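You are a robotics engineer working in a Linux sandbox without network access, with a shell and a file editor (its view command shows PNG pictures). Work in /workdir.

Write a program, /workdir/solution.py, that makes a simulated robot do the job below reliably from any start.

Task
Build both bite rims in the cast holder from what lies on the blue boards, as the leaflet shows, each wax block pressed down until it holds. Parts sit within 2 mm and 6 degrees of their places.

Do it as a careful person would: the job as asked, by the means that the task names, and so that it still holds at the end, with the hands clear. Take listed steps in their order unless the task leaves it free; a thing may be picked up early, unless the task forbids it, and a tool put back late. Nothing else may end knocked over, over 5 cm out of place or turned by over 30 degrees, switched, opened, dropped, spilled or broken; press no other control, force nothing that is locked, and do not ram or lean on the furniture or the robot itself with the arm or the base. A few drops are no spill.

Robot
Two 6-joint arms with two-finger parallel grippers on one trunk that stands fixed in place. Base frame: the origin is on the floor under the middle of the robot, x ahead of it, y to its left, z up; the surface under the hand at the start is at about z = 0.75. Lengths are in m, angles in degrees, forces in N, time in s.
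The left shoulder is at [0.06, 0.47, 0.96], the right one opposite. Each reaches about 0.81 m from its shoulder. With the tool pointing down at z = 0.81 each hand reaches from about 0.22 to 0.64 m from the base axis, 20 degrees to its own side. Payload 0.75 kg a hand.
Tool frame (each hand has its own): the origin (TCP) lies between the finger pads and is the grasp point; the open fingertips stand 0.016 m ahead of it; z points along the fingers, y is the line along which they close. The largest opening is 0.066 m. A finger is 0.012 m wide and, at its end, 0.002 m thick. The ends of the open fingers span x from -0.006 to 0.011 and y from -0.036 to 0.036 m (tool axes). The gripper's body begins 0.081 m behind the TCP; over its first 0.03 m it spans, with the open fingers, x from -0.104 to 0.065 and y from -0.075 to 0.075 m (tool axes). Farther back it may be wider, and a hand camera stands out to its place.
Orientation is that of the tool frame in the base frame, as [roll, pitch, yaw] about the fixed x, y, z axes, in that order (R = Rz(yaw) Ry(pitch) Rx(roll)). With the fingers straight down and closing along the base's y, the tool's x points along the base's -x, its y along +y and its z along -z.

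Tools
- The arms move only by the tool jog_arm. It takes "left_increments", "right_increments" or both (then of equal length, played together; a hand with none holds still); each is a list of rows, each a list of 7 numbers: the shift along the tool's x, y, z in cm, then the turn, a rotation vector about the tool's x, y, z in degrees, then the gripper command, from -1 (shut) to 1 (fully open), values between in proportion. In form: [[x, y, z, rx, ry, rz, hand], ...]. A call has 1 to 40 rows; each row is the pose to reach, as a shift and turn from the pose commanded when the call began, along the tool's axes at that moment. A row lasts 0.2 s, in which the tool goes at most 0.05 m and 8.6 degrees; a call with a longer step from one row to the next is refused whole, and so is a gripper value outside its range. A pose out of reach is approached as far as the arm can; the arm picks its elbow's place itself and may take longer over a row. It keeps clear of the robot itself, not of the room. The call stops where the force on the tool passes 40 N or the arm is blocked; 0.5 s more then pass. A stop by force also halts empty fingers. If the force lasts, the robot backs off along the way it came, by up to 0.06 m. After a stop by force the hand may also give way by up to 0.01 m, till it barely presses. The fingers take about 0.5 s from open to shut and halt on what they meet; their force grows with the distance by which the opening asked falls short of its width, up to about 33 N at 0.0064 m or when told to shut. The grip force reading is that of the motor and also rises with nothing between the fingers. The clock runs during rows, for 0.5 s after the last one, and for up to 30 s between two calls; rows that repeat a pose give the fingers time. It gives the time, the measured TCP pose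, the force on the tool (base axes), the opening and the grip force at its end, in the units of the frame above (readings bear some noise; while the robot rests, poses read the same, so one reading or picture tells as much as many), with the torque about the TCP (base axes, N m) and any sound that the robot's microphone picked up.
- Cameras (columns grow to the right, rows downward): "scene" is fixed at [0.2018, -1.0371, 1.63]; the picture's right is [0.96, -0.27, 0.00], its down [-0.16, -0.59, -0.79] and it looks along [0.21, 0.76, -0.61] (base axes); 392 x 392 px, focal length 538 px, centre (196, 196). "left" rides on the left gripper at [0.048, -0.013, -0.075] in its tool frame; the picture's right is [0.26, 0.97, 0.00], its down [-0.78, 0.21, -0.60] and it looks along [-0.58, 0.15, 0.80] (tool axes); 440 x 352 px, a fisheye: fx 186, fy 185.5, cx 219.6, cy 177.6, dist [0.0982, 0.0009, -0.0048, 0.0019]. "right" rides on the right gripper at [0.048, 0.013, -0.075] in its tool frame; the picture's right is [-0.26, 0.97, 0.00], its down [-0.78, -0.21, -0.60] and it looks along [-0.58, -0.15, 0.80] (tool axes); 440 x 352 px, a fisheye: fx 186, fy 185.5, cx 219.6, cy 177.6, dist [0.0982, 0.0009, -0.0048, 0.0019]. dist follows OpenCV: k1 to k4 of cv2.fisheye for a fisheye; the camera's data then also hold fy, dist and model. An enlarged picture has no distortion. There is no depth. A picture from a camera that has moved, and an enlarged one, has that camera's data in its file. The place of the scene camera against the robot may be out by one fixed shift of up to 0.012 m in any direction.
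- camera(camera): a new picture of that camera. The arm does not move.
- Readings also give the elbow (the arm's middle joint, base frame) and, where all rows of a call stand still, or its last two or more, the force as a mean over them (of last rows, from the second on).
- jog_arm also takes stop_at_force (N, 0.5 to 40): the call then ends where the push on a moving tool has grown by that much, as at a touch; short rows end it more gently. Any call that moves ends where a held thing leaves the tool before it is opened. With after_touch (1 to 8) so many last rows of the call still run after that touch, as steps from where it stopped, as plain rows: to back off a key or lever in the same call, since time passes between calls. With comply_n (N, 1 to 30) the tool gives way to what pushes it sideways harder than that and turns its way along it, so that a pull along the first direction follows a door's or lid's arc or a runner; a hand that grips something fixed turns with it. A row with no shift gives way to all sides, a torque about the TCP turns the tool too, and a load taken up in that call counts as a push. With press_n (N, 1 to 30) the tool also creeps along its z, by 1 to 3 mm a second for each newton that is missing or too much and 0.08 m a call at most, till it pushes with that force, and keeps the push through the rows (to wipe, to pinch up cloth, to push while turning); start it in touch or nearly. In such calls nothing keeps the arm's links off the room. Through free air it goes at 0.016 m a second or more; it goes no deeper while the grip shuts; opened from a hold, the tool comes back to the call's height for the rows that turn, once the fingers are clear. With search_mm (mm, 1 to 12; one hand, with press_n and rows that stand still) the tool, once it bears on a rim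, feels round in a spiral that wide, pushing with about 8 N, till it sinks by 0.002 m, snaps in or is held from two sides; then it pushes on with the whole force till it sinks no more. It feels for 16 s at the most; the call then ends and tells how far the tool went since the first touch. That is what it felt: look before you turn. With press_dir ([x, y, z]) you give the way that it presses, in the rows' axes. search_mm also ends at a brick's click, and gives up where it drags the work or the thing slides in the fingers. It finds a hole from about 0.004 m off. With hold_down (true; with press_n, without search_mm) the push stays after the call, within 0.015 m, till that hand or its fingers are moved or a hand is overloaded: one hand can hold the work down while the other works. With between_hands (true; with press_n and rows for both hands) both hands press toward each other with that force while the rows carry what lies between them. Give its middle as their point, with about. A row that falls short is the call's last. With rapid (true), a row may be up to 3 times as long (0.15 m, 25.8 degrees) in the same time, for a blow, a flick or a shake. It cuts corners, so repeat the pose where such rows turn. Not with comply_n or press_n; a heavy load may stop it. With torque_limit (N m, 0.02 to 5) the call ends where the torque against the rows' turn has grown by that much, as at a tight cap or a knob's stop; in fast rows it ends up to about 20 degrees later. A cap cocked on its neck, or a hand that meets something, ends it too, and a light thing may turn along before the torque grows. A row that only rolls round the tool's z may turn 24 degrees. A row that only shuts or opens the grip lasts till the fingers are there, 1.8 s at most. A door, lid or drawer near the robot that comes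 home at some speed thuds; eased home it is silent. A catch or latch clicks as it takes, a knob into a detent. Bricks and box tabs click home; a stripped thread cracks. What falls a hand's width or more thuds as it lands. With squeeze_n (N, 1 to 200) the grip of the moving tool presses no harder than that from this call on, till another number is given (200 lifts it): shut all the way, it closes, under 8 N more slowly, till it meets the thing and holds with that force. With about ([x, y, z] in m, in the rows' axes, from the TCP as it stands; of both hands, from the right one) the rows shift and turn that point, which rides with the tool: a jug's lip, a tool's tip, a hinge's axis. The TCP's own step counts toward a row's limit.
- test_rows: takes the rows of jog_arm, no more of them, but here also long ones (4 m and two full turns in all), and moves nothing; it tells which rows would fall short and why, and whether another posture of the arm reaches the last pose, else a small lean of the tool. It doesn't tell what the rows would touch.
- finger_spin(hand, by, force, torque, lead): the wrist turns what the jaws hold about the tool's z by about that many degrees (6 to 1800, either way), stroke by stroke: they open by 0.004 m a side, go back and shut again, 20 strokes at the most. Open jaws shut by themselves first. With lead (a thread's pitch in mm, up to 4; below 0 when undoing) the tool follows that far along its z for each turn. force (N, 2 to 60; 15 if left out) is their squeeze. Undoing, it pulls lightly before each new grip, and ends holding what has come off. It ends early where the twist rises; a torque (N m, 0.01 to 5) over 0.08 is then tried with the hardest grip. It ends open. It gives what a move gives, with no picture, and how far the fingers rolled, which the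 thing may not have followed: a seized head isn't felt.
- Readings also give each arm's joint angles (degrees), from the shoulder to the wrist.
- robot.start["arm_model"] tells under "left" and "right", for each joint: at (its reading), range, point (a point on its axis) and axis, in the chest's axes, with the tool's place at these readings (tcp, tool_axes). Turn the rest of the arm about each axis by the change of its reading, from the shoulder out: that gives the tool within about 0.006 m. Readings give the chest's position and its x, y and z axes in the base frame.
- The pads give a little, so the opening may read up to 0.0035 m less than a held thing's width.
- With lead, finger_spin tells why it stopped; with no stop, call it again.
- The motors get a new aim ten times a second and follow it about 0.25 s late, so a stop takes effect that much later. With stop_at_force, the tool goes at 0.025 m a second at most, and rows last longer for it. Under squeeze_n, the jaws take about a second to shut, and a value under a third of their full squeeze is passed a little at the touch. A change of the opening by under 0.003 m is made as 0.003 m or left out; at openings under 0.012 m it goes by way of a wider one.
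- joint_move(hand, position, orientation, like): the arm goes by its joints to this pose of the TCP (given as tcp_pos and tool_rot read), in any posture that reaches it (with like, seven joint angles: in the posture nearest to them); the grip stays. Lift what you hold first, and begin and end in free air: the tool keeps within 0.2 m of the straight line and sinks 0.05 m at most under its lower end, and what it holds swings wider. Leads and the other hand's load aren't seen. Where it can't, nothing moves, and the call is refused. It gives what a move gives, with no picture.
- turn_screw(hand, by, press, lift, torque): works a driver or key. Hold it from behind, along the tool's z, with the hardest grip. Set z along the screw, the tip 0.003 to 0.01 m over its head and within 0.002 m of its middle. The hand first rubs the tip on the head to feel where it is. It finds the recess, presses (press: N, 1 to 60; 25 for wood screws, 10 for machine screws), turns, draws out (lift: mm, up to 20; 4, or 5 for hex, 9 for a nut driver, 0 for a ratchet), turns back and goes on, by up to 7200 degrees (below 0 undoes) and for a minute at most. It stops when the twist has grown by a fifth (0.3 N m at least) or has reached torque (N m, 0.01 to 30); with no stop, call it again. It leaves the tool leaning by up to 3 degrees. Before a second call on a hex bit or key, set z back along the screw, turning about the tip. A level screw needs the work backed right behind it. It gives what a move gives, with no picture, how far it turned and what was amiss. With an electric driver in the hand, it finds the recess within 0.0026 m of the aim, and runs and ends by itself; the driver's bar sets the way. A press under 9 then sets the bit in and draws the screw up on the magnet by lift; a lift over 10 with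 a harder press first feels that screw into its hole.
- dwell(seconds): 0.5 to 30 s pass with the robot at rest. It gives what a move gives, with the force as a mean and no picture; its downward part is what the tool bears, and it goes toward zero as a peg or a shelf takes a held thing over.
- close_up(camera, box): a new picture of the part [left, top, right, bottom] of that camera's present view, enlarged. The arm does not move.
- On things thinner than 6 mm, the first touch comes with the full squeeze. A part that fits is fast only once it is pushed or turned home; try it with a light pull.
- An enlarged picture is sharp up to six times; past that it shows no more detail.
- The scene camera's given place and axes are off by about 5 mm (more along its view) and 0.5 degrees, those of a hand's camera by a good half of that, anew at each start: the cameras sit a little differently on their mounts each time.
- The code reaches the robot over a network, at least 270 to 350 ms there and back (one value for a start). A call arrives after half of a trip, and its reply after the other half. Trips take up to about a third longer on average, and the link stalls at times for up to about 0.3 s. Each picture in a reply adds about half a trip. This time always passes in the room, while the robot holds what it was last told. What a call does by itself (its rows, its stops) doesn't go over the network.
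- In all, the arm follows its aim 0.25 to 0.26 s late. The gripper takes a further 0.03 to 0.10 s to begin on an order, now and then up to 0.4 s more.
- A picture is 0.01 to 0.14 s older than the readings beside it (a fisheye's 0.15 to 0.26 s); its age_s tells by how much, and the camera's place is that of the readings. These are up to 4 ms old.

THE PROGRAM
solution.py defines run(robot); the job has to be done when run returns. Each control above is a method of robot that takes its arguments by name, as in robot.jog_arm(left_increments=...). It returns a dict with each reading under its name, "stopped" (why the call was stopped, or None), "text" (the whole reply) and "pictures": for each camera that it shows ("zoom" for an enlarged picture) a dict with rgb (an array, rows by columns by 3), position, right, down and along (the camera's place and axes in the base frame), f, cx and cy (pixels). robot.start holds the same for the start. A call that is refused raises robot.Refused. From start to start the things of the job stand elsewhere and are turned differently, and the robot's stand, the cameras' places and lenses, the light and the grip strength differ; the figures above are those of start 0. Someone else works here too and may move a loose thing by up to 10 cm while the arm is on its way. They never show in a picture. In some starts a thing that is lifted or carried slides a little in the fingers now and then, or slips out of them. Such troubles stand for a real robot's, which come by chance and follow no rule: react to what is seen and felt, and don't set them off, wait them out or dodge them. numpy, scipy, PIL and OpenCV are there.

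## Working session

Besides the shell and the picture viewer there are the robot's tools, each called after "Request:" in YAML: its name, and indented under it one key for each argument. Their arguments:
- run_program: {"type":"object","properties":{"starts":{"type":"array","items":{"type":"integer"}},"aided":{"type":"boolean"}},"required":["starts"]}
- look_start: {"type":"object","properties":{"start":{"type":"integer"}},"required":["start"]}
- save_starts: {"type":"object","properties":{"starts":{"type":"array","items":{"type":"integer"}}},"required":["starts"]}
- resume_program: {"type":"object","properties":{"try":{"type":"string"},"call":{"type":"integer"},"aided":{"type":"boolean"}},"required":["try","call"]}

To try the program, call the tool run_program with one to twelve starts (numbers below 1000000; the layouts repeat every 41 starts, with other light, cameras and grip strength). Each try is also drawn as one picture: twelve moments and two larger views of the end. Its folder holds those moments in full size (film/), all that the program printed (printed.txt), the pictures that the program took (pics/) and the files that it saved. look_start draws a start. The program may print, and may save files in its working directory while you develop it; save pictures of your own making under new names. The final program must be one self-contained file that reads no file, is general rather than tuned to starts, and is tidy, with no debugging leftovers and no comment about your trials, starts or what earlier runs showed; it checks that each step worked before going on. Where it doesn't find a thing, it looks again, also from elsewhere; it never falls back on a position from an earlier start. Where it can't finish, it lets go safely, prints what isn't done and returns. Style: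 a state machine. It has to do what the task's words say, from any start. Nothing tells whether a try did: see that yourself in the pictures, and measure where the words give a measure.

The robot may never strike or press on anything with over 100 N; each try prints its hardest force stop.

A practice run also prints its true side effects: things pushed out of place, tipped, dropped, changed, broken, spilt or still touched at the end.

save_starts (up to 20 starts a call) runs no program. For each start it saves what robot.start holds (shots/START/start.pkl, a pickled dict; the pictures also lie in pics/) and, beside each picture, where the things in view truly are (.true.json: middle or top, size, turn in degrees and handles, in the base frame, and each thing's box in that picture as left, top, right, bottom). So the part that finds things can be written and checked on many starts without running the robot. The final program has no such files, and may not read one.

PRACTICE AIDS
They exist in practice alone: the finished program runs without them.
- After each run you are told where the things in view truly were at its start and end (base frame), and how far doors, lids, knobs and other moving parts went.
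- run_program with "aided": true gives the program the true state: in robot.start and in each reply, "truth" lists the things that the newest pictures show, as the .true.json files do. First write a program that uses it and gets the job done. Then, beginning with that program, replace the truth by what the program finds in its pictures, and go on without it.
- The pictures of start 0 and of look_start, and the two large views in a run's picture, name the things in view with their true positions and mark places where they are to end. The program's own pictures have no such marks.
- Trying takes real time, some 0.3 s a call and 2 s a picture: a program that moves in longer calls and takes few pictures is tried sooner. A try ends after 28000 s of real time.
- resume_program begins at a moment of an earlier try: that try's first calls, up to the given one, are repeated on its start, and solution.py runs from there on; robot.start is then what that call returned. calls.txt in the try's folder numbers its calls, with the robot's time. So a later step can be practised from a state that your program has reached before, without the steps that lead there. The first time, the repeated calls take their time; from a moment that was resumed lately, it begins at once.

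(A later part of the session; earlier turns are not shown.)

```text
truly, at the end (base frame, m): twin cast holder middle [0.535, -0.006, 0.758], turned 156.0 degrees; mint upper jaw cast middle [0.576, -0.025, 0.773], turned 156.0 degrees; upper baseplate middle [0.577, -0.024, 0.782], turned 156.0 degrees; yellow lower jaw cast middle [0.494, 0.011, 0.778], turned 156.0 degrees; lower baseplate middle [0.493, 0.009, 0.782], turned 156.0 degrees; curved wax block middle [0.581, -0.014, 0.793], turned 157.0 degrees; straight red wax block middle [0.553, -0.03, 0.793], turned -25.0 degrees; straight pink wax block middle [0.508, -0.006, 0.793], turned 155.0 degrees; straight pink wax block middle [0.472, 0.01, 0.793], turned -25.0 degrees; right bite rim board middle [0.408, -0.232, 0.754], turned -93.0 degrees; left bite rim board middle [0.419, 0.239, 0.754], turned -85.0 degrees; kitchen scale tare button middle [0.594, 0.475, 0.769], slid to -0.0 (shut 0.0, open 0.002); green mixing bowl middle [0.63, 0.36, 0.788], turned -90.0 degrees; mint cast with wax rim middle [0.632, -0.538, 0.766], turned -88.0 degrees; beige note middle [0.743, -0.447, 1.012], turned -90.0 degrees; cream note middle [0.735, -0.528, 1.012], turned -90.0 degrees
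truly, parts that move: kitchen scale tare button slides from 0 (shut) to 2 (open) mm: -0 at the start, -0 to -0 on the way, -0 at the end; top bench drawer unit drawer slides from 0 (shut) to 495 (open) mm: 0 at the start, 0 to 0 on the way, 0 at the end; articulator upper arm turns from 0 (shut) to 115 (open) degrees: -0 at the start, -0 to -0 on the way, -0 at the end
Setback in grasp: the upper baseplate is not where it was expected
Setback in grasp: the upper baseplate is not where it was expected
Setback in align: the mint cast is not where it was expected
Setback in grasp: the right arm was stopped: stopped in row 6 (right hand): the held thing left the tool; the commanded pose is now the measured one
Setback in align: the mint cast is not where it was expected
Both bite rims are built.
calls 598 cpu 190

start 55: the program ran to its end; ended at 1000 s after 433 calls; force stops 0; side effects: none; picture: runs/019_start55/film.png
truly, at the start (base frame, m): twin cast holder middle [0.542, 0.06, 0.758], turned 155.0 degrees; mint upper jaw cast middle [0.497, 0.416, 0.769], turned 7.0 degrees; upper baseplate middle [0.464, 0.28, 0.763], turned 59.0 degrees; yellow lower jaw cast middle [0.404, -0.1, 0.774], turned -57.0 degrees; lower baseplate middle [0.545, -0.218, 0.763], turned 113.0 degrees; curved wax block middle [0.35, 0.012, 0.756], turned 59.0 degrees; straight red wax block middle [0.387, 0.313, 0.764], turned 169.0 degrees; straight red wax block middle [0.404, 0.072, 0.756], turned 122.0 degrees; straight pink wax block middle [0.331, -0.195, 0.756], turned -71.0 degrees; straight pink wax block middle [0.464, -0.316, 0.756], turned -43.0 degrees; right bite rim board middle [0.463, -0.146, 0.754], turned -92.0 degrees; left bite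 rim board middle [0.443, 0.323, 0.754], turned -91.0 degrees; brass flame snuffer middle [0.577, 0.242, 0.756], turned -100.0 degrees; yellow note middle [0.742, -0.282, 1.027], turned -90.0 degrees; white plastic dish middle [0.755, -0.264, 1.067], turned -90.0 degrees
truly, at the end (base frame, m): twin cast holder middle [0.542, 0.06, 0.758], turned 155.0 degrees; mint upper jaw cast middle [0.582, 0.04, 0.773], turned 154.0 degrees; upper baseplate middle [0.583, 0.042, 0.782], turned 153.0 degrees; yellow lower jaw cast middle [0.502, 0.078, 0.778], turned 155.0 degrees; lower baseplate middle [0.5, 0.075, 0.782], turned 156.0 degrees; curved wax block middle [0.588, 0.051, 0.793], turned 154.0 degrees; straight red wax block middle [0.559, 0.037, 0.793], turned -27.0 degrees; straight red wax block middle [0.593, 0.019, 0.793], turned 154.0 degrees; straight pink wax block middle [0.515, 0.06, 0.793], turned 155.0 degrees; straight pink wax block middle [0.479, 0.076, 0.793], turned -24.0 degrees; left bite rim board middle [0.443, 0.323, 0.754], turned -91.0 degrees; kitchen scale tare button middle [0.594, 0.525, 0.769], slid to -0.0 (shut 0.0, open 0.002); green mixing bowl middle [0.63, 0.41, 0.788], turned -90.0 degrees; mint cast with wax rim middle [0.632, -0.488, 0.766], turned -88.0 degrees; brass flame snuffer middle [0.577, 0.242, 0.756], turned -100.0 degrees; steel wax spatula middle [0.627, -0.626, 0.754], turned 94.0 degrees
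truly, parts that move: kitchen scale tare button slides from 0 (shut) to 2 (open) mm: -0 at the start, -0 to -0 on the way, -0 at the end; top bench drawer unit drawer slides from 0 (shut) to 495 (open) mm: 0 at the start, 0 to 0 on the way, 0 at the end; articulator upper arm turns from 0 (shut) to 115 (open) degrees: -0 at the start, -0 to -0 on the way, -0 at the end; second bench drawer unit drawer slides from 0 (shut) to 495 (open) mm: 0 at the start, 0 to 0 on the way, 0 at the end; tooth case lid turns from 0 (shut) to 150 (open) degrees: -0 at the start, -0 to -0 on the way, -0 at the end
Both bite rims are built.
calls 434 cpu 106

start 46: the program ran to its end; ended at 651 s after 202 calls; force stops 0; side effects: none; picture: runs/019_start46/film.png
truly, at the start (base frame, m): twin cast holder middle [0.59, 0.075, 0.758], turned 84.0 degrees; mint upper jaw cast middle [0.53, 0.397, 0.768], turned 92.0 degrees; upper baseplate middle [0.546, 0.312, 0.763], turned -158.0 degrees; yellow lower jaw cast middle [0.551, -0.312, 0.766], turned 107.0 degrees; lower baseplate middle [0.434, -0.28, 0.759], turned -115.0 degrees; curved wax block middle [0.456, 0.04, 0.756], turned -90.0 degrees; straight red wax block middle [0.413, 0.189, 0.764], turned -148.0 degrees; straight red wax block middle [0.497, -0.005, 0.756], turned 149.0 degrees; straight pink wax block middle [0.345, -0.223, 0.756], turned 127.0 degrees; straight pink wax block middle [0.592, -0.216, 0.756], turned -172.0 degrees; right bite rim board middle [0.472, -0.157, 0.754], turned -88.0 degrees; left bite rim board middle [0.462, 0.286, 0.754], turned -88.0 degrees; brass flame snuffer middle [0.627, 0.242, 0.756], turned -100.0 degrees
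truly, at the end (base frame, m): twin cast holder middle [0.59, 0.075, 0.758], turned 84.0 degrees; mint upper jaw cast middle [0.53, 0.397, 0.768], turned 92.0 degrees; upper baseplate middle [0.546, 0.312, 0.763], turned -158.0 degrees; yellow lower jaw cast middle [0.551, -0.312, 0.766], turned 107.0 degrees; lower baseplate middle [0.434, -0.28, 0.759], turned -115.0 degrees; curved wax block middle [0.456, 0.04, 0.756], turned -90.0 degrees; straight red wax block middle [0.413, 0.189, 0.764], turned -148.0 degrees; straight red wax block middle [0.497, -0.005, 0.756], turned 149.0 degrees; straight pink wax block middle [0.345, -0.223, 0.756], turned 127.0 degrees; straight pink wax block middle [0.592, -0.216, 0.756], turned -172.0 degrees; left bite rim board middle [0.462, 0.286, 0.754], turned -88.0 degrees; right bite rim board middle [0.472, -0.157, 0.754], turned -88.0 degrees; green mixing bowl middle [0.68, 0.41, 0.788], turned -90.0 degrees
truly, parts that move: top bench drawer unit drawer slides from 0 (shut) to 495 (open) mm: 0 at the start, 0 to 0 on the way, 0 at the end
Setback in calibrate: the right camera has not found the holder
Setback in calibrate: the right camera has not found the holder
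Setback in calibrate: the right camera has not found the holder
Setback in calibrate: the right camera has not found the holder
Setback in calibrate: the right camera has not found the holder
Setback in calibrate: the right camera has not found the holder
Setback in calibrate: the right camera has not found the holder
Setback in calibrate: the right camera has not found the holder
Setback in calibrate: the right camera has not found the holder
Setback in calibrate: the right camera has not found the holder
Setback in calibrate: the right camera has not found the holder
Not done: mint cast, upper baseplate, curved block, first red block, second red block, yellow cast, lower baseplate, first pink block, second pink block
calls 203 cpu 16

start 56: the program ran to its end; ended at 1287 s after 443 calls; force stops 0; side effects: none; picture: runs/019_start56/film.png
truly, at the start (base frame, m): twin cast holder middle [0.543, 0.028, 0.758], turned -92.0 degrees; mint upper jaw cast middle [0.485, 0.372, 0.769], turned -177.0 degrees; upper baseplate middle [0.337, -0.037, 0.755], turned 68.0 degrees; yellow lower jaw cast middle [0.48, -0.348, 0.766], turned -10.0 degrees; lower baseplate middle [0.431, -0.041, 0.755], turned -28.0 degrees; curved wax block middle [0.398, 0.235, 0.764], turned -57.0 degrees; straight red wax block middle [0.305, 0.247, 0.756], turned 25.0 degrees; straight red wax block middle [0.363, 0.414, 0.756], turned 51.0 degrees; straight pink wax block middle [0.546, -0.13, 0.756], turned -52.0 degrees; straight pink wax block middle [0.426, -0.266, 0.764], turned -43.0 degrees; right bite rim board middle [0.395, -0.199, 0.754], turned -88.0 degrees; left bite rim board middle [0.434, 0.275, 0.754], turned -93.0 degrees; brass flame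 snuffer middle [0.577, 0.192, 0.756], turned -100.0 degrees; yellow note middle [0.742, -0.332, 1.027], turned -90.0 degrees; white plastic dish middle [0.755, -0.314, 1.067], turned -90.0 degrees; black phone middle [0.763, -0.18, 0.829], turned -46.0 degrees
truly, at the end (base frame, m): twin cast holder middle [0.543, 0.028, 0.758], turned -92.0 degrees; mint upper jaw cast middle [0.545, 0.073, 0.773], turned -92.0 degrees; upper baseplate middle [0.543, 0.073, 0.782], turned -92.0 degrees; yellow lower jaw cast middle [0.485, -0.339, 0.766], turned -2.0 degrees; lower baseplate middle [0.431, -0.041, 0.755], turned -28.0 degrees; curved wax block middle [0.532, 0.073, 0.793], turned -90.0 degrees; straight red wax block middle [0.558, 0.053, 0.793], turned -91.0 degrees; straight red wax block middle [0.559, 0.091, 0.793], turned -90.0 degrees; straight pink wax block middle [0.546, -0.13, 0.756], turned -52.0 degrees; straight pink wax block middle [0.426, -0.266, 0.764], turned -43.0 degrees; left bite rim board middle [0.434, 0.275, 0.754], turned -93.0 degrees; kitchen scale tare button middle [0.594, 0.475, 0.769], slid to -0.0 (shut 0.0, open 0.002); right bite rim board middle [0.395, -0.199, 0.754], turned -88.0 degrees; green mixing bowl middle [0.63, 0.36, 0.788], turned -90.0 degrees; mint cast with wax rim middle [0.632, -0.538, 0.766], turned -88.0 degrees; cream note middle [0.735, -0.528, 1.012], turned -90.0 degrees
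truly, parts that move: kitchen scale tare button slides from 0 (shut) to 2 (open) mm: -0 at the start, -0 to -0 on the way, -0 at the end; articulator upper arm turns from 0 (shut) to 115 (open) degrees: -0 at the start, -0 to -0 on the way, -0 at the end; top bench drawer unit drawer slides from 0 (shut) to 495 (open) mm: 0 at the start, 0 to 0 on the way, 0 at the end; second bench drawer unit drawer slides from 0 (shut) to 495 (open) mm: 0 at the start, 0 to 0 on the way, 0 at the end; tooth case lid turns from 0 (shut) to 150 (open) degrees: -0 at the start, -0 to -0 on the way, -0 at the end; tooth case lid turns from 0 (shut) to 150 (open) degrees: -0 at the start, -0 to -0 on the way, -0 at the end; tooth case lid turns from 0 (shut) to 150 (open) degrees: -0 at the start, -0 to -0 on the way, -0 at the end
Setback in approach: the upper baseplate is not where it was expected
Setback in carry: the left arm was stopped: stopped in row 10 (left hand): the held thing left the tool; the commanded pose is now the measured one
Setback in set_down: the right arm was stopped: stopped in row 5 (right hand): the held thing left the tool; the commanded pose is now the measured one
Setback in approach: the views of the yellow cast disagree
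Setback in approach: the views of the yellow cast disagree
Setback in approach: the views of the yellow cast disagree
Setback in approach: the views of the yellow cast disagree
Setback in approach: the views of the yellow cast disagree
Setback in approach: the views of the yellow cast disagree
Setback in approach: the views of the yellow cast disagree
Setback in approach: the views of the yellow cast disagree
Setback in grasp: the right arm was stopped: stopped in row 5 (right hand): the held thing left the tool; the commanded pose is now the measured one
Setback in approach: the views of the yellow cast disagree
Not done: yellow cast, lower baseplate, first pink block, second pink block
calls 444 cpu 183

start 49: the program ran to its end; ended at 897 s after 414 calls; force stops 0; side effects: none; picture: runs/019_start49/film.png
truly, at the start (base frame, m): twin cast holder middle [0.475, 0.018, 0.758], turned -76.0 degrees; mint upper jaw cast middle [0.519, 0.361, 0.767], turned -71.0 degrees; upper baseplate middle [0.456, 0.202, 0.763], turned -90.0 degrees; yellow lower jaw cast middle [0.646, -0.13, 0.766], turned -169.0 degrees; lower baseplate middle [0.499, -0.267, 0.763], turned 16.0 degrees; curved wax block middle [0.369, 0.413, 0.756], turned -166.0 degrees; straight red wax block middle [0.393, 0.296, 0.764], turned 89.0 degrees; straight red wax block middle [0.322, 0.031, 0.756], turned -149.0 degrees; straight pink wax block middle [0.373, 0.006, 0.756], turned 48.0 degrees; straight pink wax block middle [0.327, -0.063, 0.756], turned -45.0 degrees; right bite rim board middle [0.414, -0.2, 0.754], turned -90.0 degrees; left bite rim board middle [0.415, 0.25, 0.754], turned -90.0 degrees; brass flame snuffer middle [0.577, 0.192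, 0.756], turned -100.0 degrees; green mixing bowl middle [0.63, 0.36, 0.788], turned -90.0 degrees; plaster mixing spatula middle [0.683, 0.241, 0.755], turned -28.0 degrees; kitchen scale tare button middle [0.594, 0.475, 0.769], slid to -0.0 (shut 0.0, open 0.002)
truly, at the end (base frame, m): twin cast holder middle [0.475, 0.018, 0.758], turned -76.0 degrees; mint upper jaw cast middle [0.465, 0.061, 0.773], turned -77.0 degrees; upper baseplate middle [0.463, 0.061, 0.782], turned -76.0 degrees; yellow lower jaw cast middle [0.486, -0.026, 0.778], turned -77.0 degrees; lower baseplate middle [0.488, -0.026, 0.782], turned -78.0 degrees; curved wax block middle [0.453, 0.058, 0.793], turned -76.0 degrees; straight red wax block middle [0.483, 0.046, 0.793], turned -75.0 degrees; straight red wax block middle [0.473, 0.084, 0.793], turned 105.0 degrees; straight pink wax block middle [0.492, -0.005, 0.793], turned -78.0 degrees; straight pink wax block middle [0.501, -0.043, 0.793], turned -77.0 degrees; left bite rim board middle [0.415, 0.25, 0.754], turned -90.0 degrees; kitchen scale tare button middle [0.594, 0.475, 0.769], slid to -0.0 (shut 0.0, open 0.002); right bite rim board middle [0.414, -0.2, 0.754], turned -90.0 degrees; green mixing bowl middle [0.63, 0.36, 0.788], turned -90.0 degrees; mint cast with wax rim middle [0.633, -0.537, 0.766], turned -88.0 degrees; cream note middle [0.735, -0.528, 1.012], turned -90.0 degrees
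truly, parts that move: kitchen scale tare button slides from 0 (shut) to 2 (open) mm: -0 at the start, -0 to -0 on the way, -0 at the end; articulator upper arm turns from 0 (shut) to 115 (open) degrees: -0 at the start, -0 to -0 on the way, -0 at the end; top bench drawer unit drawer slides from 0 (shut) to 495 (open) mm: 0 at the start, 0 to 0 on the way, 0 at the end
Setback in choose: the mint cast has not been found
Setback in approach: the second pink block is not where it was expected
Both bite rims are built.
calls 415 cpu 90

start 52: the program ran to its end; ended at 1041 s after 442 calls; force stops 0; side effects: none; picture: runs/019_start52/film.png
truly, at the start (base frame, m): twin cast holder middle [0.503, 0.058, 0.758], turned -89.0 degrees; mint upper jaw cast middle [0.4, 0.323, 0.769], turned -64.0 degrees; upper baseplate middle [0.342, 0.142, 0.755], turned 113.0 degrees; yellow lower jaw cast middle [0.319, -0.246, 0.774], turned -34.0 degrees; lower baseplate middle [0.372, -0.04, 0.761], turned -166.0 degrees; curved wax block middle [0.401, 0.487, 0.756], turned 106.0 degrees; straight red wax block middle [0.4, 0.07, 0.756], turned -50.0 degrees; straight red wax block middle [0.482, -0.061, 0.764], turned -136.0 degrees; straight pink wax block middle [0.315, -0.145, 0.764], turned 77.0 degrees; straight pink wax block middle [0.49, -0.14, 0.762], turned -88.0 degrees; right bite rim board middle [0.391, -0.149, 0.754], turned -90.0 degrees; left bite rim board middle [0.398, 0.304, 0.754], turned -90.0 degrees; yellow note middle [0.742, -0.282, 1.027], turned -90.0 degrees; brass flame snuffer middle [0.577, 0.242, 0.756], turned -100.0 degrees; black phone middle [0.763, -0.13, 0.829], turned -46.0 degrees; grey phone stand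 middle [0.759, -0.241, 0.766], turned -96.0 degrees
truly, at the end (base frame, m): twin cast holder middle [0.503, 0.058, 0.758], turned -89.0 degrees; mint upper jaw cast middle [0.503, 0.103, 0.773], turned -89.0 degrees; upper baseplate middle [0.501, 0.104, 0.782], turned -89.0 degrees; yellow lower jaw cast middle [0.505, 0.014, 0.778], turned -89.0 degrees; lower baseplate middle [0.508, 0.014, 0.782], turned -89.0 degrees; curved wax block middle [0.49, 0.104, 0.793], turned -88.0 degrees; straight red wax block middle [0.516, 0.084, 0.793], turned 91.0 degrees; straight red wax block middle [0.516, 0.123, 0.793], turned -89.0 degrees; straight pink wax block middle [0.516, -0.005, 0.793], turned -90.0 degrees; straight pink wax block middle [0.515, 0.034, 0.793], turned 93.0 degrees; left bite rim board middle [0.398, 0.304, 0.754], turned -90.0 degrees; kitchen scale tare button middle [0.594, 0.525, 0.769], slid to -0.0 (shut 0.0, open 0.002); green mixing bowl middle [0.63, 0.41, 0.788], turned -90.0 degrees; mint cast with wax rim middle [0.633, -0.487, 0.766], turned -88.0 degrees; right bite rim board middle [0.391, -0.149, 0.754], turned -90.0 degrees; brass flame snuffer middle [0.577, 0.242, 0.756], turned -100.0 degrees
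truly, parts that move: kitchen scale tare button slides from 0 (shut) to 2 (open) mm: -0 at the start, -0 to -0 on the way, -0 at the end; tooth case lid turns from 0 (shut) to 150 (open) degrees: -0 at the start, -0 to -0 on the way, -0 at the end; articulator upper arm turns from 0 (shut) to 115 (open) degrees: -0 at the start, -0 to -0 on the way, -0 at the end; top bench drawer unit drawer slides from 0 (shut) to 495 (open) mm: 0 at the start, 0 to 0 on the way, 0 at the end; second bench drawer unit drawer slides from 0 (shut) to 495 (open) mm: 0 at the start, 0 to 0 on the way, 0 at the end
Both bite rims are built.
calls 443 cpu 100

start 54: the program ran to its end; ended at 818 s after 377 calls; force stops 0; side effects: none; picture: runs/019_start54/film.png
truly, at the start (base frame, m): twin cast holder middle [0.37, 0.173, 0.758], turned 174.0 degrees; mint upper jaw cast middle [0.435, 0.427, 0.769], turned 6.0 degrees; upper baseplate middle [0.297, 0.293, 0.763], turned 5.0 degrees; yellow lower jaw cast middle [0.467, -0.05, 0.773], turned -168.0 degrees; lower baseplate middle [0.397, -0.224, 0.761], turned -21.0 degrees; curved wax block middle [0.368, 0.546, 0.756], turned 19.0 degrees; straight red wax block middle [0.301, 0.518, 0.756], turned 88.0 degrees; straight red wax block middle [0.442, 0.063, 0.756], turned -97.0 degrees; straight pink wax block middle [0.425, 0.016, 0.756], turned 102.0 degrees; straight pink wax block middle [0.259, -0.162, 0.756], turned -58.0 degrees; right bite rim board middle [0.369, -0.117, 0.754], turned -88.0 degrees; left bite rim board middle [0.367, 0.345, 0.754], turned -90.0 degrees; brass flame snuffer middle [0.527, 0.292, 0.756], turned -100.0 degrees; green mixing bowl middle [0.58, 0.46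, 0.788], turned -90.0 degrees; plaster mixing spatula middle [0.633, 0.341, 0.755], turned -28.0 degrees; kitchen scale tare button middle [0.544, 0.575, 0.769], slid to -0.0 (shut 0.0, open 0.002)
truly, at the end (base frame, m): twin cast holder middle [0.37, 0.173, 0.758], turned 174.0 degrees; mint upper jaw cast middle [0.415, 0.169, 0.773], turned 174.0 degrees; upper baseplate middle [0.415, 0.17, 0.782], turned 174.0 degrees; yellow lower jaw cast middle [0.325, 0.178, 0.778], turned 175.0 degrees; lower baseplate middle [0.325, 0.175, 0.782], turned 175.0 degrees; curved wax block middle [0.416, 0.181, 0.793], turned 174.0 degrees; straight red wax block middle [0.433, 0.153, 0.793], turned -6.0 degrees; straight red wax block middle [0.394, 0.157, 0.793], turned -6.0 degrees; straight pink wax block middle [0.304, 0.169, 0.793], turned 174.0 degrees; straight pink wax block middle [0.343, 0.165, 0.793], turned 174.0 degrees; left bite rim board middle [0.367, 0.345, 0.754], turned -90.0 degrees; kitchen scale tare button middle [0.544, 0.575, 0.769], slid to -0.0 (shut 0.0, open 0.002); green mixing bowl middle [0.58, 0.46, 0.788], turned -90.0 degrees; mint cast with wax rim middle [0.583, -0.438, 0.766], turned -88.0 degrees; brass flame snuffer middle [0.527, 0.292, 0.756], turned -100.0 degrees; steel wax spatula middle [0.577, -0.576, 0.754], turned 94.0 degrees
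truly, parts that move: kitchen scale tare button slides from 0 (shut) to 2 (open) mm: -0 at the start, -0 to -0 on the way, -0 at the end; top bench drawer unit drawer slides from 0 (shut) to 495 (open) mm: 0 at the start, 0 to 0 on the way, 0 at the end; tooth case lid turns from 0 (shut) to 150 (open) degrees: -0 at the start, -0 to -0 on the way, -0 at the end; tooth case lid turns from 0 (shut) to 150 (open) degrees: -0 at the start, -0 to -0 on the way, -0 at the end; tooth case lid turns from 0 (shut) to 150 (open) degrees: -0 at the start, -0 to -0 on the way, -0 at the end; articulator upper arm turns from 0 (shut) to 115 (open) degrees: -0 at the start, -0 to -0 on the way, -0 at the end; second bench drawer unit drawer slides from 0 (shut) to 495 (open) mm: 0 at the start, 0 to 0 on the way, 0 at the end
Both bite rims are built.
calls 378 cpu 89

start 58: the program ran to its end; ended at 777 s after 332 calls; force stops 0; side effects: none; picture: runs/019_start58/film.png
truly, at the start (base frame, m): twin cast holder middle [0.438, 0.038, 0.758], turned 179.0 degrees; mint upper jaw cast middle [0.415, 0.137, 0.766], turned 92.0 degrees; upper baseplate middle [0.4, 0.288, 0.763], turned 29.0 degrees; yellow lower jaw cast middle [0.442, -0.115, 0.774], turned 6.0 degrees; lower baseplate middle [0.407, -0.288, 0.763], turned -21.0 degrees; curved wax block middle [0.327, 0.443, 0.756], turned -108.0 degrees; straight red wax block middle [0.514, 0.33, 0.764], turned 146.0 degrees; straight red wax block middle [0.378, 0.4, 0.756], turned 156.0 degrees; straight pink wax block middle [0.598, -0.14, 0.756], turned 62.0 degrees; straight pink wax block middle [0.314, 0.045, 0.756], turned -43.0 degrees; left bite rim board middle [0.431, 0.258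, 0.754], turned -89.0 degrees; brass flame snuffer middle [0.577, 0.192, 0.756], turned -100.0 degrees; right bite rim board middle [0.402, -0.188, 0.754], turned -92.0 degrees; green mixing bowl middle [0.63, 0.36, 0.788], turned -90.0 degrees; plaster mixing spatula middle [0.683, 0.241, 0.755], turned -28.0 degrees; kitchen scale tare button middle [0.594, 0.475, 0.769], slid to -0.0 (shut 0.0, open 0.002)
truly, at the end (base frame, m): twin cast holder middle [0.438, 0.038, 0.758], turned 179.0 degrees; mint upper jaw cast middle [0.483, 0.037, 0.773], turned 179.0 degrees; upper baseplate middle [0.482, 0.039, 0.782], turned 179.0 degrees; yellow lower jaw cast middle [0.393, 0.039, 0.778], turned 179.0 degrees; lower baseplate middle [0.394, 0.036, 0.782], turned 178.0 degrees; curved wax block middle [0.483, 0.05, 0.793], turned 180.0 degrees; straight red wax block middle [0.463, 0.024, 0.793], turned -1.0 degrees; straight red wax block middle [0.502, 0.023, 0.793], turned 179.0 degrees; straight pink wax block middle [0.374, 0.029, 0.793], turned -1.0 degrees; straight pink wax block middle [0.413, 0.027, 0.793], turned 179.0 degrees; left bite rim board middle [0.431, 0.258, 0.754], turned -89.0 degrees; kitchen scale tare button middle [0.594, 0.475, 0.769], slid to -0.0 (shut 0.0, open 0.002); right bite rim board middle [0.403, -0.188, 0.754], turned -92.0 degrees; green mixing bowl middle [0.63, 0.36, 0.788], turned -90.0 degrees; mint cast with wax rim middle [0.632, -0.538, 0.766], turned -88.0 degrees; cream note middle [0.735, -0.528, 1.012], turned -90.0 degrees
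truly, parts that move: kitchen scale tare button slides from 0 (shut) to 2 (open) mm: -0 at the start, -0 to -0 on the way, -0 at the end; top bench drawer unit drawer slides from 0 (shut) to 495 (open) mm: 0 at the start, 0 to 0 on the way, 0 at the end; tooth case lid turns from 0 (shut) to 150 (open) degrees: -0 at the start, -0 to -0 on the way, -0 at the end; articulator upper arm turns from 0 (shut) to 115 (open) degrees: -0 at the start, -0 to -0 on the way, -0 at the end; second bench drawer unit drawer slides from 0 (shut) to 495 (open) mm: 0 at the start, 0 to 0 on the way, 0 at the end
Both bite rims are built.
calls 333 cpu 84

start 59: the program ran to its end; ended at 981 s after 459 calls; force stops 0; side effects: none; picture: runs/019_start59/film.png
truly, at the start (base frame, m): twin cast holder middle [0.399, -0.03, 0.758], turned -135.0 degrees; mint upper jaw cast middle [0.505, 0.357, 0.761], turned -79.0 degrees; upper baseplate middle [0.398, 0.358, 0.755], turned 164.0 degrees; yellow lower jaw cast middle [0.369, -0.356, 0.774], turned 178.0 degrees; lower baseplate middle [0.522, -0.275, 0.763], turned -162.0 degrees; curved wax block middle [0.544, 0.031, 0.756], turned -155.0 degrees; straight red wax block middle [0.472, 0.122, 0.764], turned 165.0 degrees; straight red wax block middle [0.44, 0.1, 0.764], turned 14.0 degrees; straight pink wax block middle [0.441, -0.264, 0.764], turned 91.0 degrees; straight pink wax block middle [0.357, -0.195, 0.764], turned 25.0 degrees; right bite rim board middle [0.453, -0.251, 0.754], turned -86.0 degrees; left bite rim board middle [0.416, 0.19, 0.754], turned -95.0 degrees; brass flame snuffer middle [0.577, 0.142, 0.756], turned -100.0 degrees; yellow note middle [0.742, -0.382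, 1.027], turned -90.0 degrees; white plastic dish middle [0.755, -0.364, 1.067], turned -90.0 degrees; black phone middle [0.763, -0.23, 0.829], turned -46.0 degrees
truly, at the end (base frame, m): twin cast holder middle [0.399, -0.03, 0.758], turned -135.0 degrees; mint upper jaw cast middle [0.431, 0.001, 0.773], turned -135.0 degrees; upper baseplate middle [0.429, 0.003, 0.782], turned -134.0 degrees; yellow lower jaw cast middle [0.368, -0.062, 0.778], turned -135.0 degrees; lower baseplate middle [0.37, -0.065, 0.782], turned -135.0 degrees; curved wax block middle [0.421, 0.011, 0.793], turned -132.0 degrees; straight red wax block middle [0.426, -0.022, 0.793], turned -135.0 degrees; straight red wax block middle [0.454, 0.006, 0.793], turned 43.0 degrees; straight pink wax block middle [0.362, -0.084, 0.793], turned -136.0 degrees; straight pink wax block middle [0.389, -0.057, 0.793], turned -136.0 degrees; right bite rim board middle [0.453, -0.251, 0.754], turned -86.0 degrees; kitchen scale tare button middle [0.594, 0.425, 0.769], slid to -0.0 (shut 0.0, open 0.002); left bite rim board middle [0.416, 0.19, 0.754], turned -95.0 degrees; green mixing bowl middle [0.63, 0.31, 0.788], turned -90.0 degrees; mint cast with wax rim middle [0.632, -0.588, 0.766], turned -88.0 degrees; beige note middle [0.743, -0.497, 1.012], turned -90.0 degrees
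truly, parts that move: kitchen scale tare button slides from 0 (shut) to 2 (open) mm: -0 at the start, -0 to -0 on the way, -0 at the end; tooth case lid turns from 0 (shut) to 150 (open) degrees: -0 at the start, -0 to -0 on the way, -0 at the end; tooth case lid turns from 0 (shut) to 150 (open) degrees: -0 at the start, -0 to -0 on the way, -0 at the end; tooth case lid turns from 0 (shut) to 150 (open) degrees: -0 at the start, -0 to -0 on the way, -0 at the end; tooth case lid turns from 0 (shut) to 150 (open) degrees: -0 at the start, -0 to -0 on the way, -0 at the end; top bench drawer unit drawer slides from 0 (shut) to 495 (open) mm: 0 at the start, 0 to 0 on the way, 0 at the end; articulator upper arm turns from 0 (shut) to 115 (open) degrees: -0 at the start, -0 to -0 on the way, -0 at the end
Setback in choose: the mint cast has not been found
Setback in carry: the right arm was stopped: stopped in row 5 (right hand): the held thing left the tool; the commanded pose is now the measured one
Setback in set_down: the right arm was stopped: stopped in row 21 (right hand): the held thing left the tool; the commanded pose is now the measured one
Both bite rims are built.
calls 460 cpu 109
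```

```bash
cd /workdir; for s in 41 44 53; do echo $s; grep PROBE runs/019_start$s/trace.txt | sed 's/ block//; s/ *[0-9]* *[0-9]* PROBE//' | awk '{a[NR]=$0} END{for(i=1;i<=NR;i++) if(a[i]~/True/||a[i+1]~/True/&&a[i]!~/True/) print a[i]}' | cut -c1-150; done
```

```text
41
 curved [ 0 -1] 4.6 seen [-1.9 -4.0 -0.6 -0.8 -0.1 -0.5] true [-2.7 -3.1  0.2] False
 curved [ 0 -1] 4.1 seen [-0.3 -1.4 -0.1  1.8  0.1 -0.3] true [ 0.7 -0.2  0.2] True
 first red [ 0  1] 3.6 seen [-0.0  3.3 -0.5  0.2  0.2  0.8] true [ 0.5  2.6  0.2] False
 first red [ 0  1] 3.1 seen [-0.2  0.0 -0.4 -0.1 -0.1  1.0] true [-0.7 -0.8  0.2] True
 second red [ 0 -1] 4.6 seen [ 0.7 -0.9  2.1  0.7 -0.2  1.8] true [-0.9 -1.6  1.2] True
 first pink [ 0  1] 4.1 seen [ 0.1  4.2 -0.5  0.0  0.5  0.0] true [-0.3  4.3  0.2] False
 first pink [ 0  1] 3.6 seen [-0.2  0.5 -0.2  0.3  0.1  2.1] true [ 0.1 -0.3 -0.8] True
 second pink [ 0 -1] 4.6 seen [ 1.1  0.1  1.7  0.6 -0.0  3.2] true [ 0.1 -0.1  0.2] True
44
 curved [ 0  1] 4.6 seen [ 0.0 -0.6 -0.1 -1.4 -0.4  0.6] true [-0.6 -0.2 -0.8] True
 first red [ 0  1] 4.1 seen [ 0.3  3.6 -1.0 -0.0  0.3 -0.4] true [ 0.4  3.7  0.2] False
 first red [ 0  1] 3.6 seen [-0.3  0.3 -0.6 -0.1  0.1  1.0] true [ 0.3 -0.6  0.2] True
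 second red [ 0  1] 4.1 seen [ 0.5  4.0 -0.3  0.1 -0.5  0.2] true [ 0.1  2.4  0.2] False
 second red [ 0  1] 3.6 seen [ 0.5  0.5 -0.3  0.0 -0.5 -0.7] true [ 0.3 -0.0 -0.8] True
 first pink [ 0 -1] 2.6 seen [ 1.1 -5.3 -0.7 -0.4 -0.6  0.1] true [ 1.3 -5.8  0.2] False
 first pink [ 0 -1] 2.1 seen [-0.9 -0.4  0.7 -0.1  0.1 -0.7] true [-0.6 -0.2  0.2] True
 second pink [ 0  1] 4.6 seen [ 1.1  4.0 -0.6 -0.5 -0.4  0.3] true [ 1.0  3.9  0.2] False
 second pink [ 0  1] 4.1 seen [ 0.1  0.1 -0.1 -0.2 -0.2  0.0] true [ 0.2 -0.2  0.2] True
53
 curved [ 1  0] 3.1 seen [ 2.3  1.0  0.2  0.3  0.1  0.3] true [ 1.8  0.9  0.2] False
 curved [ 1  0] 2.6 seen [-0.5 -0.4  0.1 -0.2  0.5 -0.9] true [ 0.0 -0.1 -0.8] True
 first red [ 1  0] 4.6 seen [ 1.9 -2.1 -3.2 -0.7  0.4 -0.8] true [ 2.4 -1.1  0.2] False
 first red [ 1  0] 4.1 seen [ 7.0 -0.7  4.3  0.4 -0.5 -0.4] true [-0.6  0.1  0.2] True
 second red [-1  0] 4.6 seen [-1.0  0.2 -0.0  0.3 -0.2  0.2] true [-0.1  0.3 -0.8] True
 first pink [-1  0] 2.6 seen [-3.2 -1.3 -1.2 -0.2 -0.7  0.6] true [-2.5 -1.8  0.2] False
 first pink [-1  0] 2.1 seen [ 0.1  0.3 -1.0 -0.5 -0.6 -0.6] true [-0.2 -0.2  0.2] True
 second pink [ 1  0] 3.1 seen [ 6.5 -2.6 -1.2 -0.6 -0.3  0.3] true [ 6.7 -3.7  0.2] False
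 second pink [ 1  0] 2.6 seen [ 0.6 -0.2 -0.6 -0.2 -0.3  0.6] true [ 0.5 -0.9  0.2] True
```

```bash
cd /workdir; awk '/hold yellow cast/{p=1} p' runs/019_start56/trace.txt | cut -c1-190 | head -48; echo; head -32 runs/019_start41/trace.txt | tail -22 | cut -c1-190
```

```text
 258  611   hold yellow cast right w 58 lean -8 q [  15.5   31.5  103.9    6.2   39.8  107.1] cost 0.0+15.7
 261  625     obs *81 80 s [83]  err[ 0.1  5.7  2.3] yaw -0.4 tilt 0.1/0.0
 263  629     obs *75 75 s [80]  err[ 0.5  5.5  2.3] yaw -0.5 tilt 0.0/0.0
 265  634     settle 1 calls [ 0.9  0.5  0.0  0.3 -0.6  0.1]
 266  636     grip 0.0 -> 57.3
 268  638     obs 65 65 *65 66 s [73]  err[ 0.4  5.4  1.6] yaw -0.5 tilt 0.8/0.0 held [-0.9  0.1  0.0 -0.2 -0.4  0.2]
 268  638   stage [ 350.0 -250.0  774.0] 0 0
 269  642    !! stopped in row 5 (right hand): the held thing left the tool; the commanded pose is now the measured one
 269  642   XX set_down the right arm was stopped: stopped in row 5 (right hand): the held thing left the tool; the commanded pose is now the measured one
 270  644     grip 67.0 -> 65.9
 272  647 done recover yellow cast [ 480.9 -340.6  859.7]
 275  652 done search yellow cast [ 483.6 -332.3  768.4]
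 275  652   hold yellow cast right w 58 lean -39 q [   2.4   36.8  106.0   49.9   47.4   52.8] cost 10.2+6.2
 277  660     obs 78 79 *83 70 s [86]  err[  1.9   5.5 -15.0] yaw-151.1 tilt 179.7/0.0
 277  660   hold yellow cast right w 58 lean -4 q [ 22.4  35.6  95.3  -9.6  48.7 -62.7] cost 1.0+43.1
 280  675     obs 67 67 *72 71 s [79]  err[-0.2  5.9  2.1] yaw -0.3 tilt 0.1/0.0
 280  675   hold yellow cast right w 58 lean -40 q [   1.7   37.5  105.5   51.0   48.6   51.6] cost 10.4+6.2
 283  688     obs 79 79 *82 70 s [85]  err[  1.9   5.4 -15.0] yaw-152.2 tilt 179.7/0.0
 283  688   hold yellow cast right w 58 lean -4 q [ 22.4  35.6  95.3  -9.7  48.7 -62.7] cost 1.0+43.1
 286  702     obs 68 68 *73 71 s [80]  err[-0.3  5.8  2.1] yaw -0.3 tilt 0.1/0.0
 286  702   hold yellow cast right w 58 lean -40 q [   1.7   37.4  105.5   51.0   48.5   51.5] cost 10.4+6.2
 289  715     obs 79 79 *82 70 s [86]  err[  2.0   5.5 -15.1] yaw-151.0 tilt 179.7/0.0
 289  715   hold yellow cast right w 58 lean -4 q [ 22.4  35.6  95.3  -9.7  48.7 -62.7] cost 1.0+43.1
 292  729     obs 69 68 *73 73 s [79]  err[-0.5  5.7  2.1] yaw -0.4 tilt 0.1/0.0
 292  729   XX approach the views of the yellow cast disagree
 294  733 done recover yellow cast [ 484.5 -333.3  768.1]
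 294  733   hold yellow cast right w 58 lean -40 q [   1.7   37.4  105.6   50.9   48.5   51.6] cost 10.4+6.2
 297  745     obs 79 80 *83 70 s [86]  err[  2.1   5.4 -15.1] yaw-152.2 tilt 179.7/0.0
 297  745   hold yellow cast right w 58 lean -4 q [  18.0   33.7   99.0    0.2   43.9  106.4] cost 1.0+43.1
 299  753     obs 65 68 *77 33 s [80]  err[ 0.1  6.4  2.2] yaw -0.5 tilt 0.0/0.0
 299  753   hold yellow cast right w 58 lean -40 q [   1.8   37.5  105.5   51.2   48.5   51.7] cost 10.4+6.2
 301  758     obs 79 79 *82 70 s [85]  err[  2.0   5.5 -15.2] yaw-143.2 tilt 179.7/0.0
 301  758   hold yellow cast right w 58 lean -4 q [  18.0   33.7   99.0    0.2   43.9  106.4] cost 1.0+43.1
 303  766     obs 65 69 *77 77 s [81]  err[-0.0  6.6  2.3] yaw -0.5 tilt 0.1/0.0
 303  766   hold yellow cast right w 58 lean -40 q [   1.8   37.5  105.5   51.2   48.6   51.7] cost 10.4+6.2
 305  772     obs 79 79 *83 70 s [86]  err[  1.9   5.6 -14.9] yaw-148.3 tilt 179.7/0.0
 305  772   hold yellow cast right w 58 lean -4 q [  18.0   33.7   99.0    0.2   43.9  106.3] cost 1.0+43.1
 307  780     obs 66 67 *77 77 s [81]  err[ 0.4  6.3  2.2] yaw -0.5 tilt 0.0/0.0
 307  780   XX approach the views of the yellow cast disagree
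 309  784 done recover yellow cast [ 485.4 -332.7  768.2]
 309  784   hold yellow cast right w 58 lean -40 q [   1.8   37.5  105.4   51.1   48.6   51.7] cost 10.4+6.2
 311  788     obs 79 79 *82 70 s [86]  err[  1.8   5.3 -15.1] yaw-148.0 tilt 179.7/0.0
 311  788   hold yellow cast right w 58 lean 4 q [ 18.8  33.9  98.4   0.2  44.2 -72.9] cost 1.2+43.3
 314  804     obs 70 71 *76 76 s [81]  err[ 0.0  5.7  2.3] yaw -0.4 tilt 0.0/0.0
 314  804   hold yellow cast right w 58 lean -40 q [   1.7   37.5  105.4   50.9   48.7   51.7] cost 10.4+6.2
 317  817     obs 79 79 *82 70 s [86]  err[  1.9   5.6 -15.1] yaw-149.8 tilt 179.7/0.0
 317  817   hold yellow cast right w 58 lean 4 q [ 18.8  33.9  98.4   0.2  44.2 -72.8] cost 1.2+43.3
 320  832     obs 69 70 *76 76 s [82]  err[ 0.2  5.6  2.4] yaw -0.4 tilt 0.0/0.0

 101  198   hold mint cast left w 58 lean -6 q [ -16.3   40.6   85.2   -8.8   55.4 -106.8] cost 0.0+12.5
 103  205     obs 50 *67 s [72]  err[ 1.1 -1.6  5.1] yaw  0.4 tilt 7.5/8.0
 105  209     obs 41 *67 s [72]  err[ 1.5 -1.6  5.1] yaw  0.6 tilt 7.7/8.0
 107  214     grip 0.0 -> 57.2
 108  216    !! stopped in row 7 (left hand): the held thing left the tool; the commanded pose is now the measured one
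 108  216   XX grasp the left arm was stopped: stopped in row 7 (left hand): the held thing left the tool; the commanded pose is now the measured one
 109  219     grip 67.0 -> 65.9
 111  222 done recover mint cast [ 519.3  295.1  802.3]
 114  228 done search mint cast [ 516.1  298.4  771.0]
 114  228   hold mint cast left w 58 lean -15 q [-25.2  45.4  76.2  12.5  66.8  54.7] cost 0.2+7.4
 116  236     obs 36 62 47 *67 s [74]  err[ 1.1 -1.1 -2.5] yaw 78.8 tilt 171.8/9.0
 116  236   hold mint cast left w 58 lean -33 q [ -4.8  42.5  89.8 -42.1  56.6 -75.0] cost 3.7+39.8
 119  250     obs 60 *74 34 72 s [79]  err[ 1.6 -3.0 -2.9] yaw-136.0 tilt 173.3/9.0
 119  250   hold mint cast left w 58 lean -38 q [-33.2  56.1  62.9  30.3  84.3  42.3] cost 11.1+24.9
 122  264     obs 55 60 48 *65 s [70]  err[ 2.2 -0.3  5.3] yaw  0.5 tilt 8.2/9.0
 122  264   hold mint cast left w 58 lean -16 q [-25.7  45.4  76.3  14.2  66.5  53.2] cost 0.2+7.4
 124  268     obs 39 72 62 *76 s [79]  err[ 1.6 -1.4 -3.8] yaw162.5 tilt 172.7/9.0
 124  268   hold mint cast left w 58 lean -11 q [-14.2  38.8  89.2 -15.1  50.4 -99.6] cost 1.1+38.2
 127  283     obs 59 64 50 *68 s [73]  err[ 1.6 -1.9  5.2] yaw  0.7 tilt 9.0/9.0
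 127  283   hold mint cast left w 58 lean -15 q [-25.4  45.9  75.2  12.8  67.6  54.3] cost 0.2+7.4
 130  297     obs 41 *69 60 68 s [72]  err[ 1.5 -0.3  4.9] yaw  0.7 tilt 8.1/9.0
 130  297   XX approach the views of the mint cast disagree
```

```bash
cd /workdir; awk '/hold upper baseplate/{p=1} /hold curved/{p=0} p' runs/019_start47/trace.txt | cut -c1-200; for s in 49 59; do grep "found mint" runs/019_start$s/trace.txt; done
```

```text
 112  224   hold upper baseplate left w 16 lean -39 q [-38.3  51.8  72.5  -3.1  94.5  -5.1] cost 6.2+12.1
 114  233     obs *72 71 s [77]  err[ 0.6 -0.1 -2.5] yaw  0.8 tilt 0.1/0.0
 116  239     obs *72 72 s [77]  err[ 1.0 -0.2 -1.9] yaw  0.7 tilt 0.1/0.0
 117  241     settle 1 calls [ 0.2 -0.6  0.2 -0.4  0.1  0.1]
 119  250     grip 0.0 -> 17.3
 121  252     obs 0 -2 *4 6 s [22]  err[-1.1 -1.2 27.4] yaw  6.6 tilt 0.2/0.0 held [-0.3 -1.1  0.5 -0.1 -0.1  0.0]
 121  252   XX observe the upper baseplate is not where it was expected
 122  254     grip 24.5 -> 25.0
 124  258 done recover upper baseplate [ 362.9  238.8  790.4]
 127  262 done search upper baseplate [ 367.5  236.9  760.8]
 127  262   hold upper baseplate left w 16 lean -37 q [-39.8  50.3  74.7   0.0  91.4   0.4] cost 38.2+12.1
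 129  270     obs *73 73 32 36 s [77]  err[ 1.7 -1.1 -2.3] yaw -0.1 tilt 0.1/0.0
 131  275     obs *72 73 s [77]  err[ 1.5 -1.1 -1.9] yaw -0.3 tilt 0.1/0.0
 134  282     settle 2 calls [-0.6  0.8  0.2  0.5  0.1  0.3]
 135  289     grip 0.0 -> 17.4
 137  291     obs -13 -10 -5 *7 s [14]  err[-6.1 -0.5 27.0] yaw 20.6 tilt 0.2/0.0 held [-0.7 -0.5  0.6 -0.1 -0.3  0.1]
 137  291   XX observe the upper baseplate is not where it was expected
 138  293     grip 24.5 -> 25.0
 140  297 done recover upper baseplate [ 365.9  238.5  790.0]
 143  301 done search upper baseplate [ 375.2  236.2  760.4]
 143  301   hold upper baseplate left w 16 lean -38 q [-44.6  50.7  74.7  10.0  91.7  12.4] cost 5.1+12.1
 145  309     obs *74 73 34 39 s [78]  err[ 1.6 -1.0 -2.6] yaw  0.8 tilt 0.1/0.0
 147  314     obs *72 72 s [77]  err[ 1.4 -0.8 -2.1] yaw  0.4 tilt 0.1/0.0
 149  319     settle 1 calls [ 0.1 -0.0  0.8  0.0 -0.0  0.1]
 150  322     grip 0.0 -> 17.5
 152  325     obs 71 70 *72 73 s [79]  err[ 1.2 -0.1 -0.2] yaw -0.4 tilt 7.1/9.0 held [-3.6 -0.4 -1.3 -4.2 -2.5 -5.4]
 155  338     obs *76 79 s [81, 0, 70]  err[ 1.0 -2.7 -1.5] yaw  0.5 tilt 1.1/3.0 miss [ 0.8 -0.6 39.4  1.0  0.2 -0.4] H err[ 0.8 -2.4 -0.0] 
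 160  347     settle 4 calls [ 0.1 -0.0  1.7 -0.2  1.3 -0.6]
 161  347     obs *77 78 s [81, 19, 64]  err[ 0.6 -2.6 -1.2] yaw  0.3 tilt 1.3/2.0 miss [-0.1 -0.0 10.6  0.7 -1.1 -0.6] H err[ 0.8 -2.4  0.0] 
 161  347   XX observe the mint cast is not where it was expected
 163  351 done recover upper baseplate [576.3 -23.8 831.7]
 163  351   stage [ 460.0  190.0  762.8] -120 0
 165  358     obs *76 78 s [80]  err[ 1.4 -2.0 -1.0] yaw -0.4 tilt 1.4/2.0 held [-4.5 -0.7 -0.4 -6.6 -2.6 -7.0]
 168  364     grip 24.5 -> 24.9
 170  367     obs *77 78 43 55 s [80]  err[ 1.9 -1.8 -1.6] yaw -0.4 tilt 0.1/0.0
 170  367 done set_down upper baseplate [ 460.9  189.2  761.4]
 176  384     obs *66 65 65 s [73, 72]  err[-0.6 -2.1  1.1] yaw  0.4 tilt 0.2/0.0 miss [ 0.9  0.2  1.1 -0.4 -0.1  0.1] H err[ 0.2 -2.2 -0.3] 
 176  384 done review upper baseplate [ 460.9  189.2  761.4]
 176  384   hold upper baseplate left w 16 lean 40 q [ -51.6   48.2   79.8   40.7   72.6 -128.4] cost 7.4+16.0
 179  400     obs *69 70 30 32 s [73]  err[ 1.6 -2.3  0.0] yaw -0.0 tilt 0.4/0.0
 181  405     obs *67 67 s [72]  err[ 1.5 -2.1 -0.3] yaw -0.0 tilt 0.5/0.0
 183  414     grip 0.0 -> 15.6
 185  417     obs *65 43 63 67 s [70]  err[ 1.7 -2.2  0.4] yaw  0.2 tilt 7.4/7.0 held [ 1.0  0.7  0.1  9.0 -0.6 -0.5]
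 185  417   stage [ 410.0   90.0  754.8] 180 0
 187  424     obs *64 65 s [69]  err[ 1.5 -2.5 -0.6] yaw  0.5 tilt 0.2/1.0 held [ 1.1  0.7  0.0  9.3 -0.5 -0.5]
 190  430     grip 24.5 -> 24.8
 192  433     obs *75 74 29 31 s [78]  err[ 1.2 -3.2 -0.4] yaw -0.1 tilt 0.3/0.0
 192  433 done set_down upper baseplate [ 411.2   86.8  754.6]
 192  433   hold upper baseplate right w 55 lean -32 q [  51.2   59.3   55.6   27.0   44.0  124.0] cost 1.7+16.7
 195  449     obs *78 79 46 48 s [82]  err[-1.2 -2.5 -0.5] yaw -0.2 tilt 0.2/0.0
 195  449   hold upper baseplate right w 55 lean 40 q [ 50.0  57.4  62.5  42.9  37.1 -70.8] cost 4.4+19.0
 197  461     obs *68 68 25 38 s [74]  err[-0.7 -3.1 -0.2] yaw -0.0 tilt 0.3/0.0
 197  461   hold upper baseplate right w 55 lean -32 q [  51.2   59.4   55.4   27.2   44.6  124.1] cost 1.7+16.7
 199  472     obs *79 80 48 44 s [82]  err[-0.9 -2.7 -0.2] yaw -0.2 tilt 0.1/0.0
 199  472   hold upper baseplate right w 55 lean 40 q [ 50.0  57.4  62.5  42.7  37.1 -70.7] cost 4.4+19.0
 201  483     obs *67 67 23 39 s [74]  err[-0.7 -3.2  0.0] yaw -0.0 tilt 0.3/0.0
 203  488     obs *62 62 s [69]  err[-0.7 -3.0 -0.1] yaw  0.1 tilt 0.2/0.0
 205  494     grip 0.0 -> 53.2
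 206  497    !! stopped in row 6 (right hand): the held thing left the tool; the commanded pose is now the measured one
 206  497   XX grasp the right arm was stopped: stopped in row 6 (right hand): the held thing left the tool; the commanded pose is now the measured one
 207  500     grip 64.0 -> 64.3
 209  504 done recover upper baseplate [ 409.3   87.6  785.7]
 213  516 done search upper baseplate [ 411.5   88.0  752.6]
 213  516   hold upper baseplate right w 55 lean -33 q [  51.2   59.3   56.5   28.2   42.4  119.4] cost 1.8+16.7
 216  532     obs *80 81 47 45 s [83]  err[-0.6 -2.5 -0.2] yaw -0.0 tilt 0.1/0.0
 218  537     obs *80 81 s [84]  err[-0.8 -2.2 -0.3] yaw  0.0 tilt 0.1/0.0
 221  543     settle 2 calls [-0.9  0.4  1.2 -0.1  0.0  0.2]
 222  546     grip 0.0 -> 52.6
 224  549     obs 80 *81 81 81 s [84]  err[-1.0 -2.1  0.3] yaw  0.2 tilt 0.9/0.0 held [-0.8 -0.2  1.6 -0.5  0.4 -0.4]
 226  556     obs *74 74 s [78, 0, 80]  err[ 0.1 -1.9 -0.5] yaw -0.2 tilt 0.7/0.0 miss [-2.1  0.2 40.9 -0.1 -0.7 -0.2] H err[-0.2 -2.1 -0.6] 
 229  562     settle 2 calls [-0.2 -0.5 -0.6 -0.7  0.8 -0.0]
 230  562     obs *74 74 s [79, 13, 77]  err[ 0.1 -1.4 -1.0] yaw  0.0 tilt 0.9/0.0 miss [ 0.0  0.6  7.8  0.8 -0.4 -0.0] H err[-0.1 -2.1  0.0] 
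 230  562   XX observe the mint cast is not where it was expected
 232  567 done recover upper baseplate [573.6 -27.9 830.6]
 232  567   stage [ 440.0 -180.0  762.8] 90 0
 235  586     obs *76 76 s [81]  err[ 1.1 -1.9  0.6] yaw  0.2 tilt 2.3/3.0 held [-1.6 -0.0  3.1  0.4  3.1  0.1]
 237  590     settle 1 calls [ 1.0  0.7  2.7 -0.3 -0.2 -0.1]
 239  594     grip 64.0 -> 63.4
 241  597     obs *76 78 35 40 s [81]  err[ 0.5 -2.0 -0.3] yaw  0.1 tilt 0.2/0.0
 241  597 done set_down upper baseplate [ 441.5 -178.0  762.7]
 246  609     obs *66 66 66 s [73, 73]  err[-0.5 -1.9  1.2] yaw  0.4 tilt 0.2/0.0 miss [ 1.0  0.3  1.1 -0.4 -0.2  0.1] H err[ 0.3 -1.9 -0.1] 
 246  609 done review upper baseplate [ 441.5 -178.0  762.7]
 246  609   hold upper baseplate right w 55 lean -40 q [ 51.8  33.2 114.0 -82.6  32.0 -56.3] cost 2.4+15.8
 248  620     obs *63 63 34 49 s [67]  err[ 0.9 -2.2  0.3] yaw  0.0 tilt 0.1/0.0
 250  626     obs *65 64 s [69]  err[ 0.5 -2.4  0.1] yaw  0.2 tilt 0.1/0.0
 252  630     settle 1 calls [-0.1 -0.3  0.2 -0.5 -0.6 -0.3]
 253  633     grip 0.0 -> 53.6
 255  635     obs 65 *65 65 65 s [69]  err[ 1.3 -2.0  0.5] yaw -0.1 tilt 1.0/1.0 held [ 0.1 -0.0  0.6  0.2 -0.2  0.5]
 258  654     obs *66 66 s [69, 64, 73]  err[ 0.3 -1.5 -0.9] yaw  0.3 tilt 0.0/0.0 miss [-0.0  0.4 40.5  0.2  0.1 -0.0] H err[-0.1 -1.4 -0.6] 
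 260  659     settle 1 calls [-0.4 -0.5  0.4 -0.1  0.2 -0.2]
 261  659     obs *64 64 s [68, 55, 71]  err[-0.0 -0.6  0.0] yaw -0.1 tilt 0.6/0.0 miss [-0.0  1.3  9.0  0.1  0.6 -0.4] H err[ 0.1 -0.9 -0.2] 
 263  662     obs *63 63 s [68, 57, 72]  err[ 0.2 -1.0 -0.0] yaw -0.4 tilt 0.4/1.0 miss [ 0.6 -0.3  9.1  0.1  0.4  0.2] H err[ 0.1 -0.9 -0.3] 
 266  668     press 1 [0.55, 0.29, 7.45]
 267  670     grip 64.0 -> 64.5
 269  672     obs *62 64 65 s [70, 40, 77]  err[ 0.3 -0.7  0.0] yaw  0.1 tilt 0.1/0.0 miss [-0.3  0.1  0.4  0.1  0.2  0.4] H err[ 0.2 -1.0 -0.5] 
 269  672 done release upper baseplate [577.3 -23.7 781.7]
 101  186   found mint cast  
 142  270   found mint cast err[ 2.7 -1.3  2.2] yaw  0.3 tilt 11.3/11.0 0.49@521,359
 106  207   found mint cast  
 148  292   found mint cast err[-3.7  1.5  2.0] yaw -0.2 tilt 1.0/0.0 0.48@501,358
```

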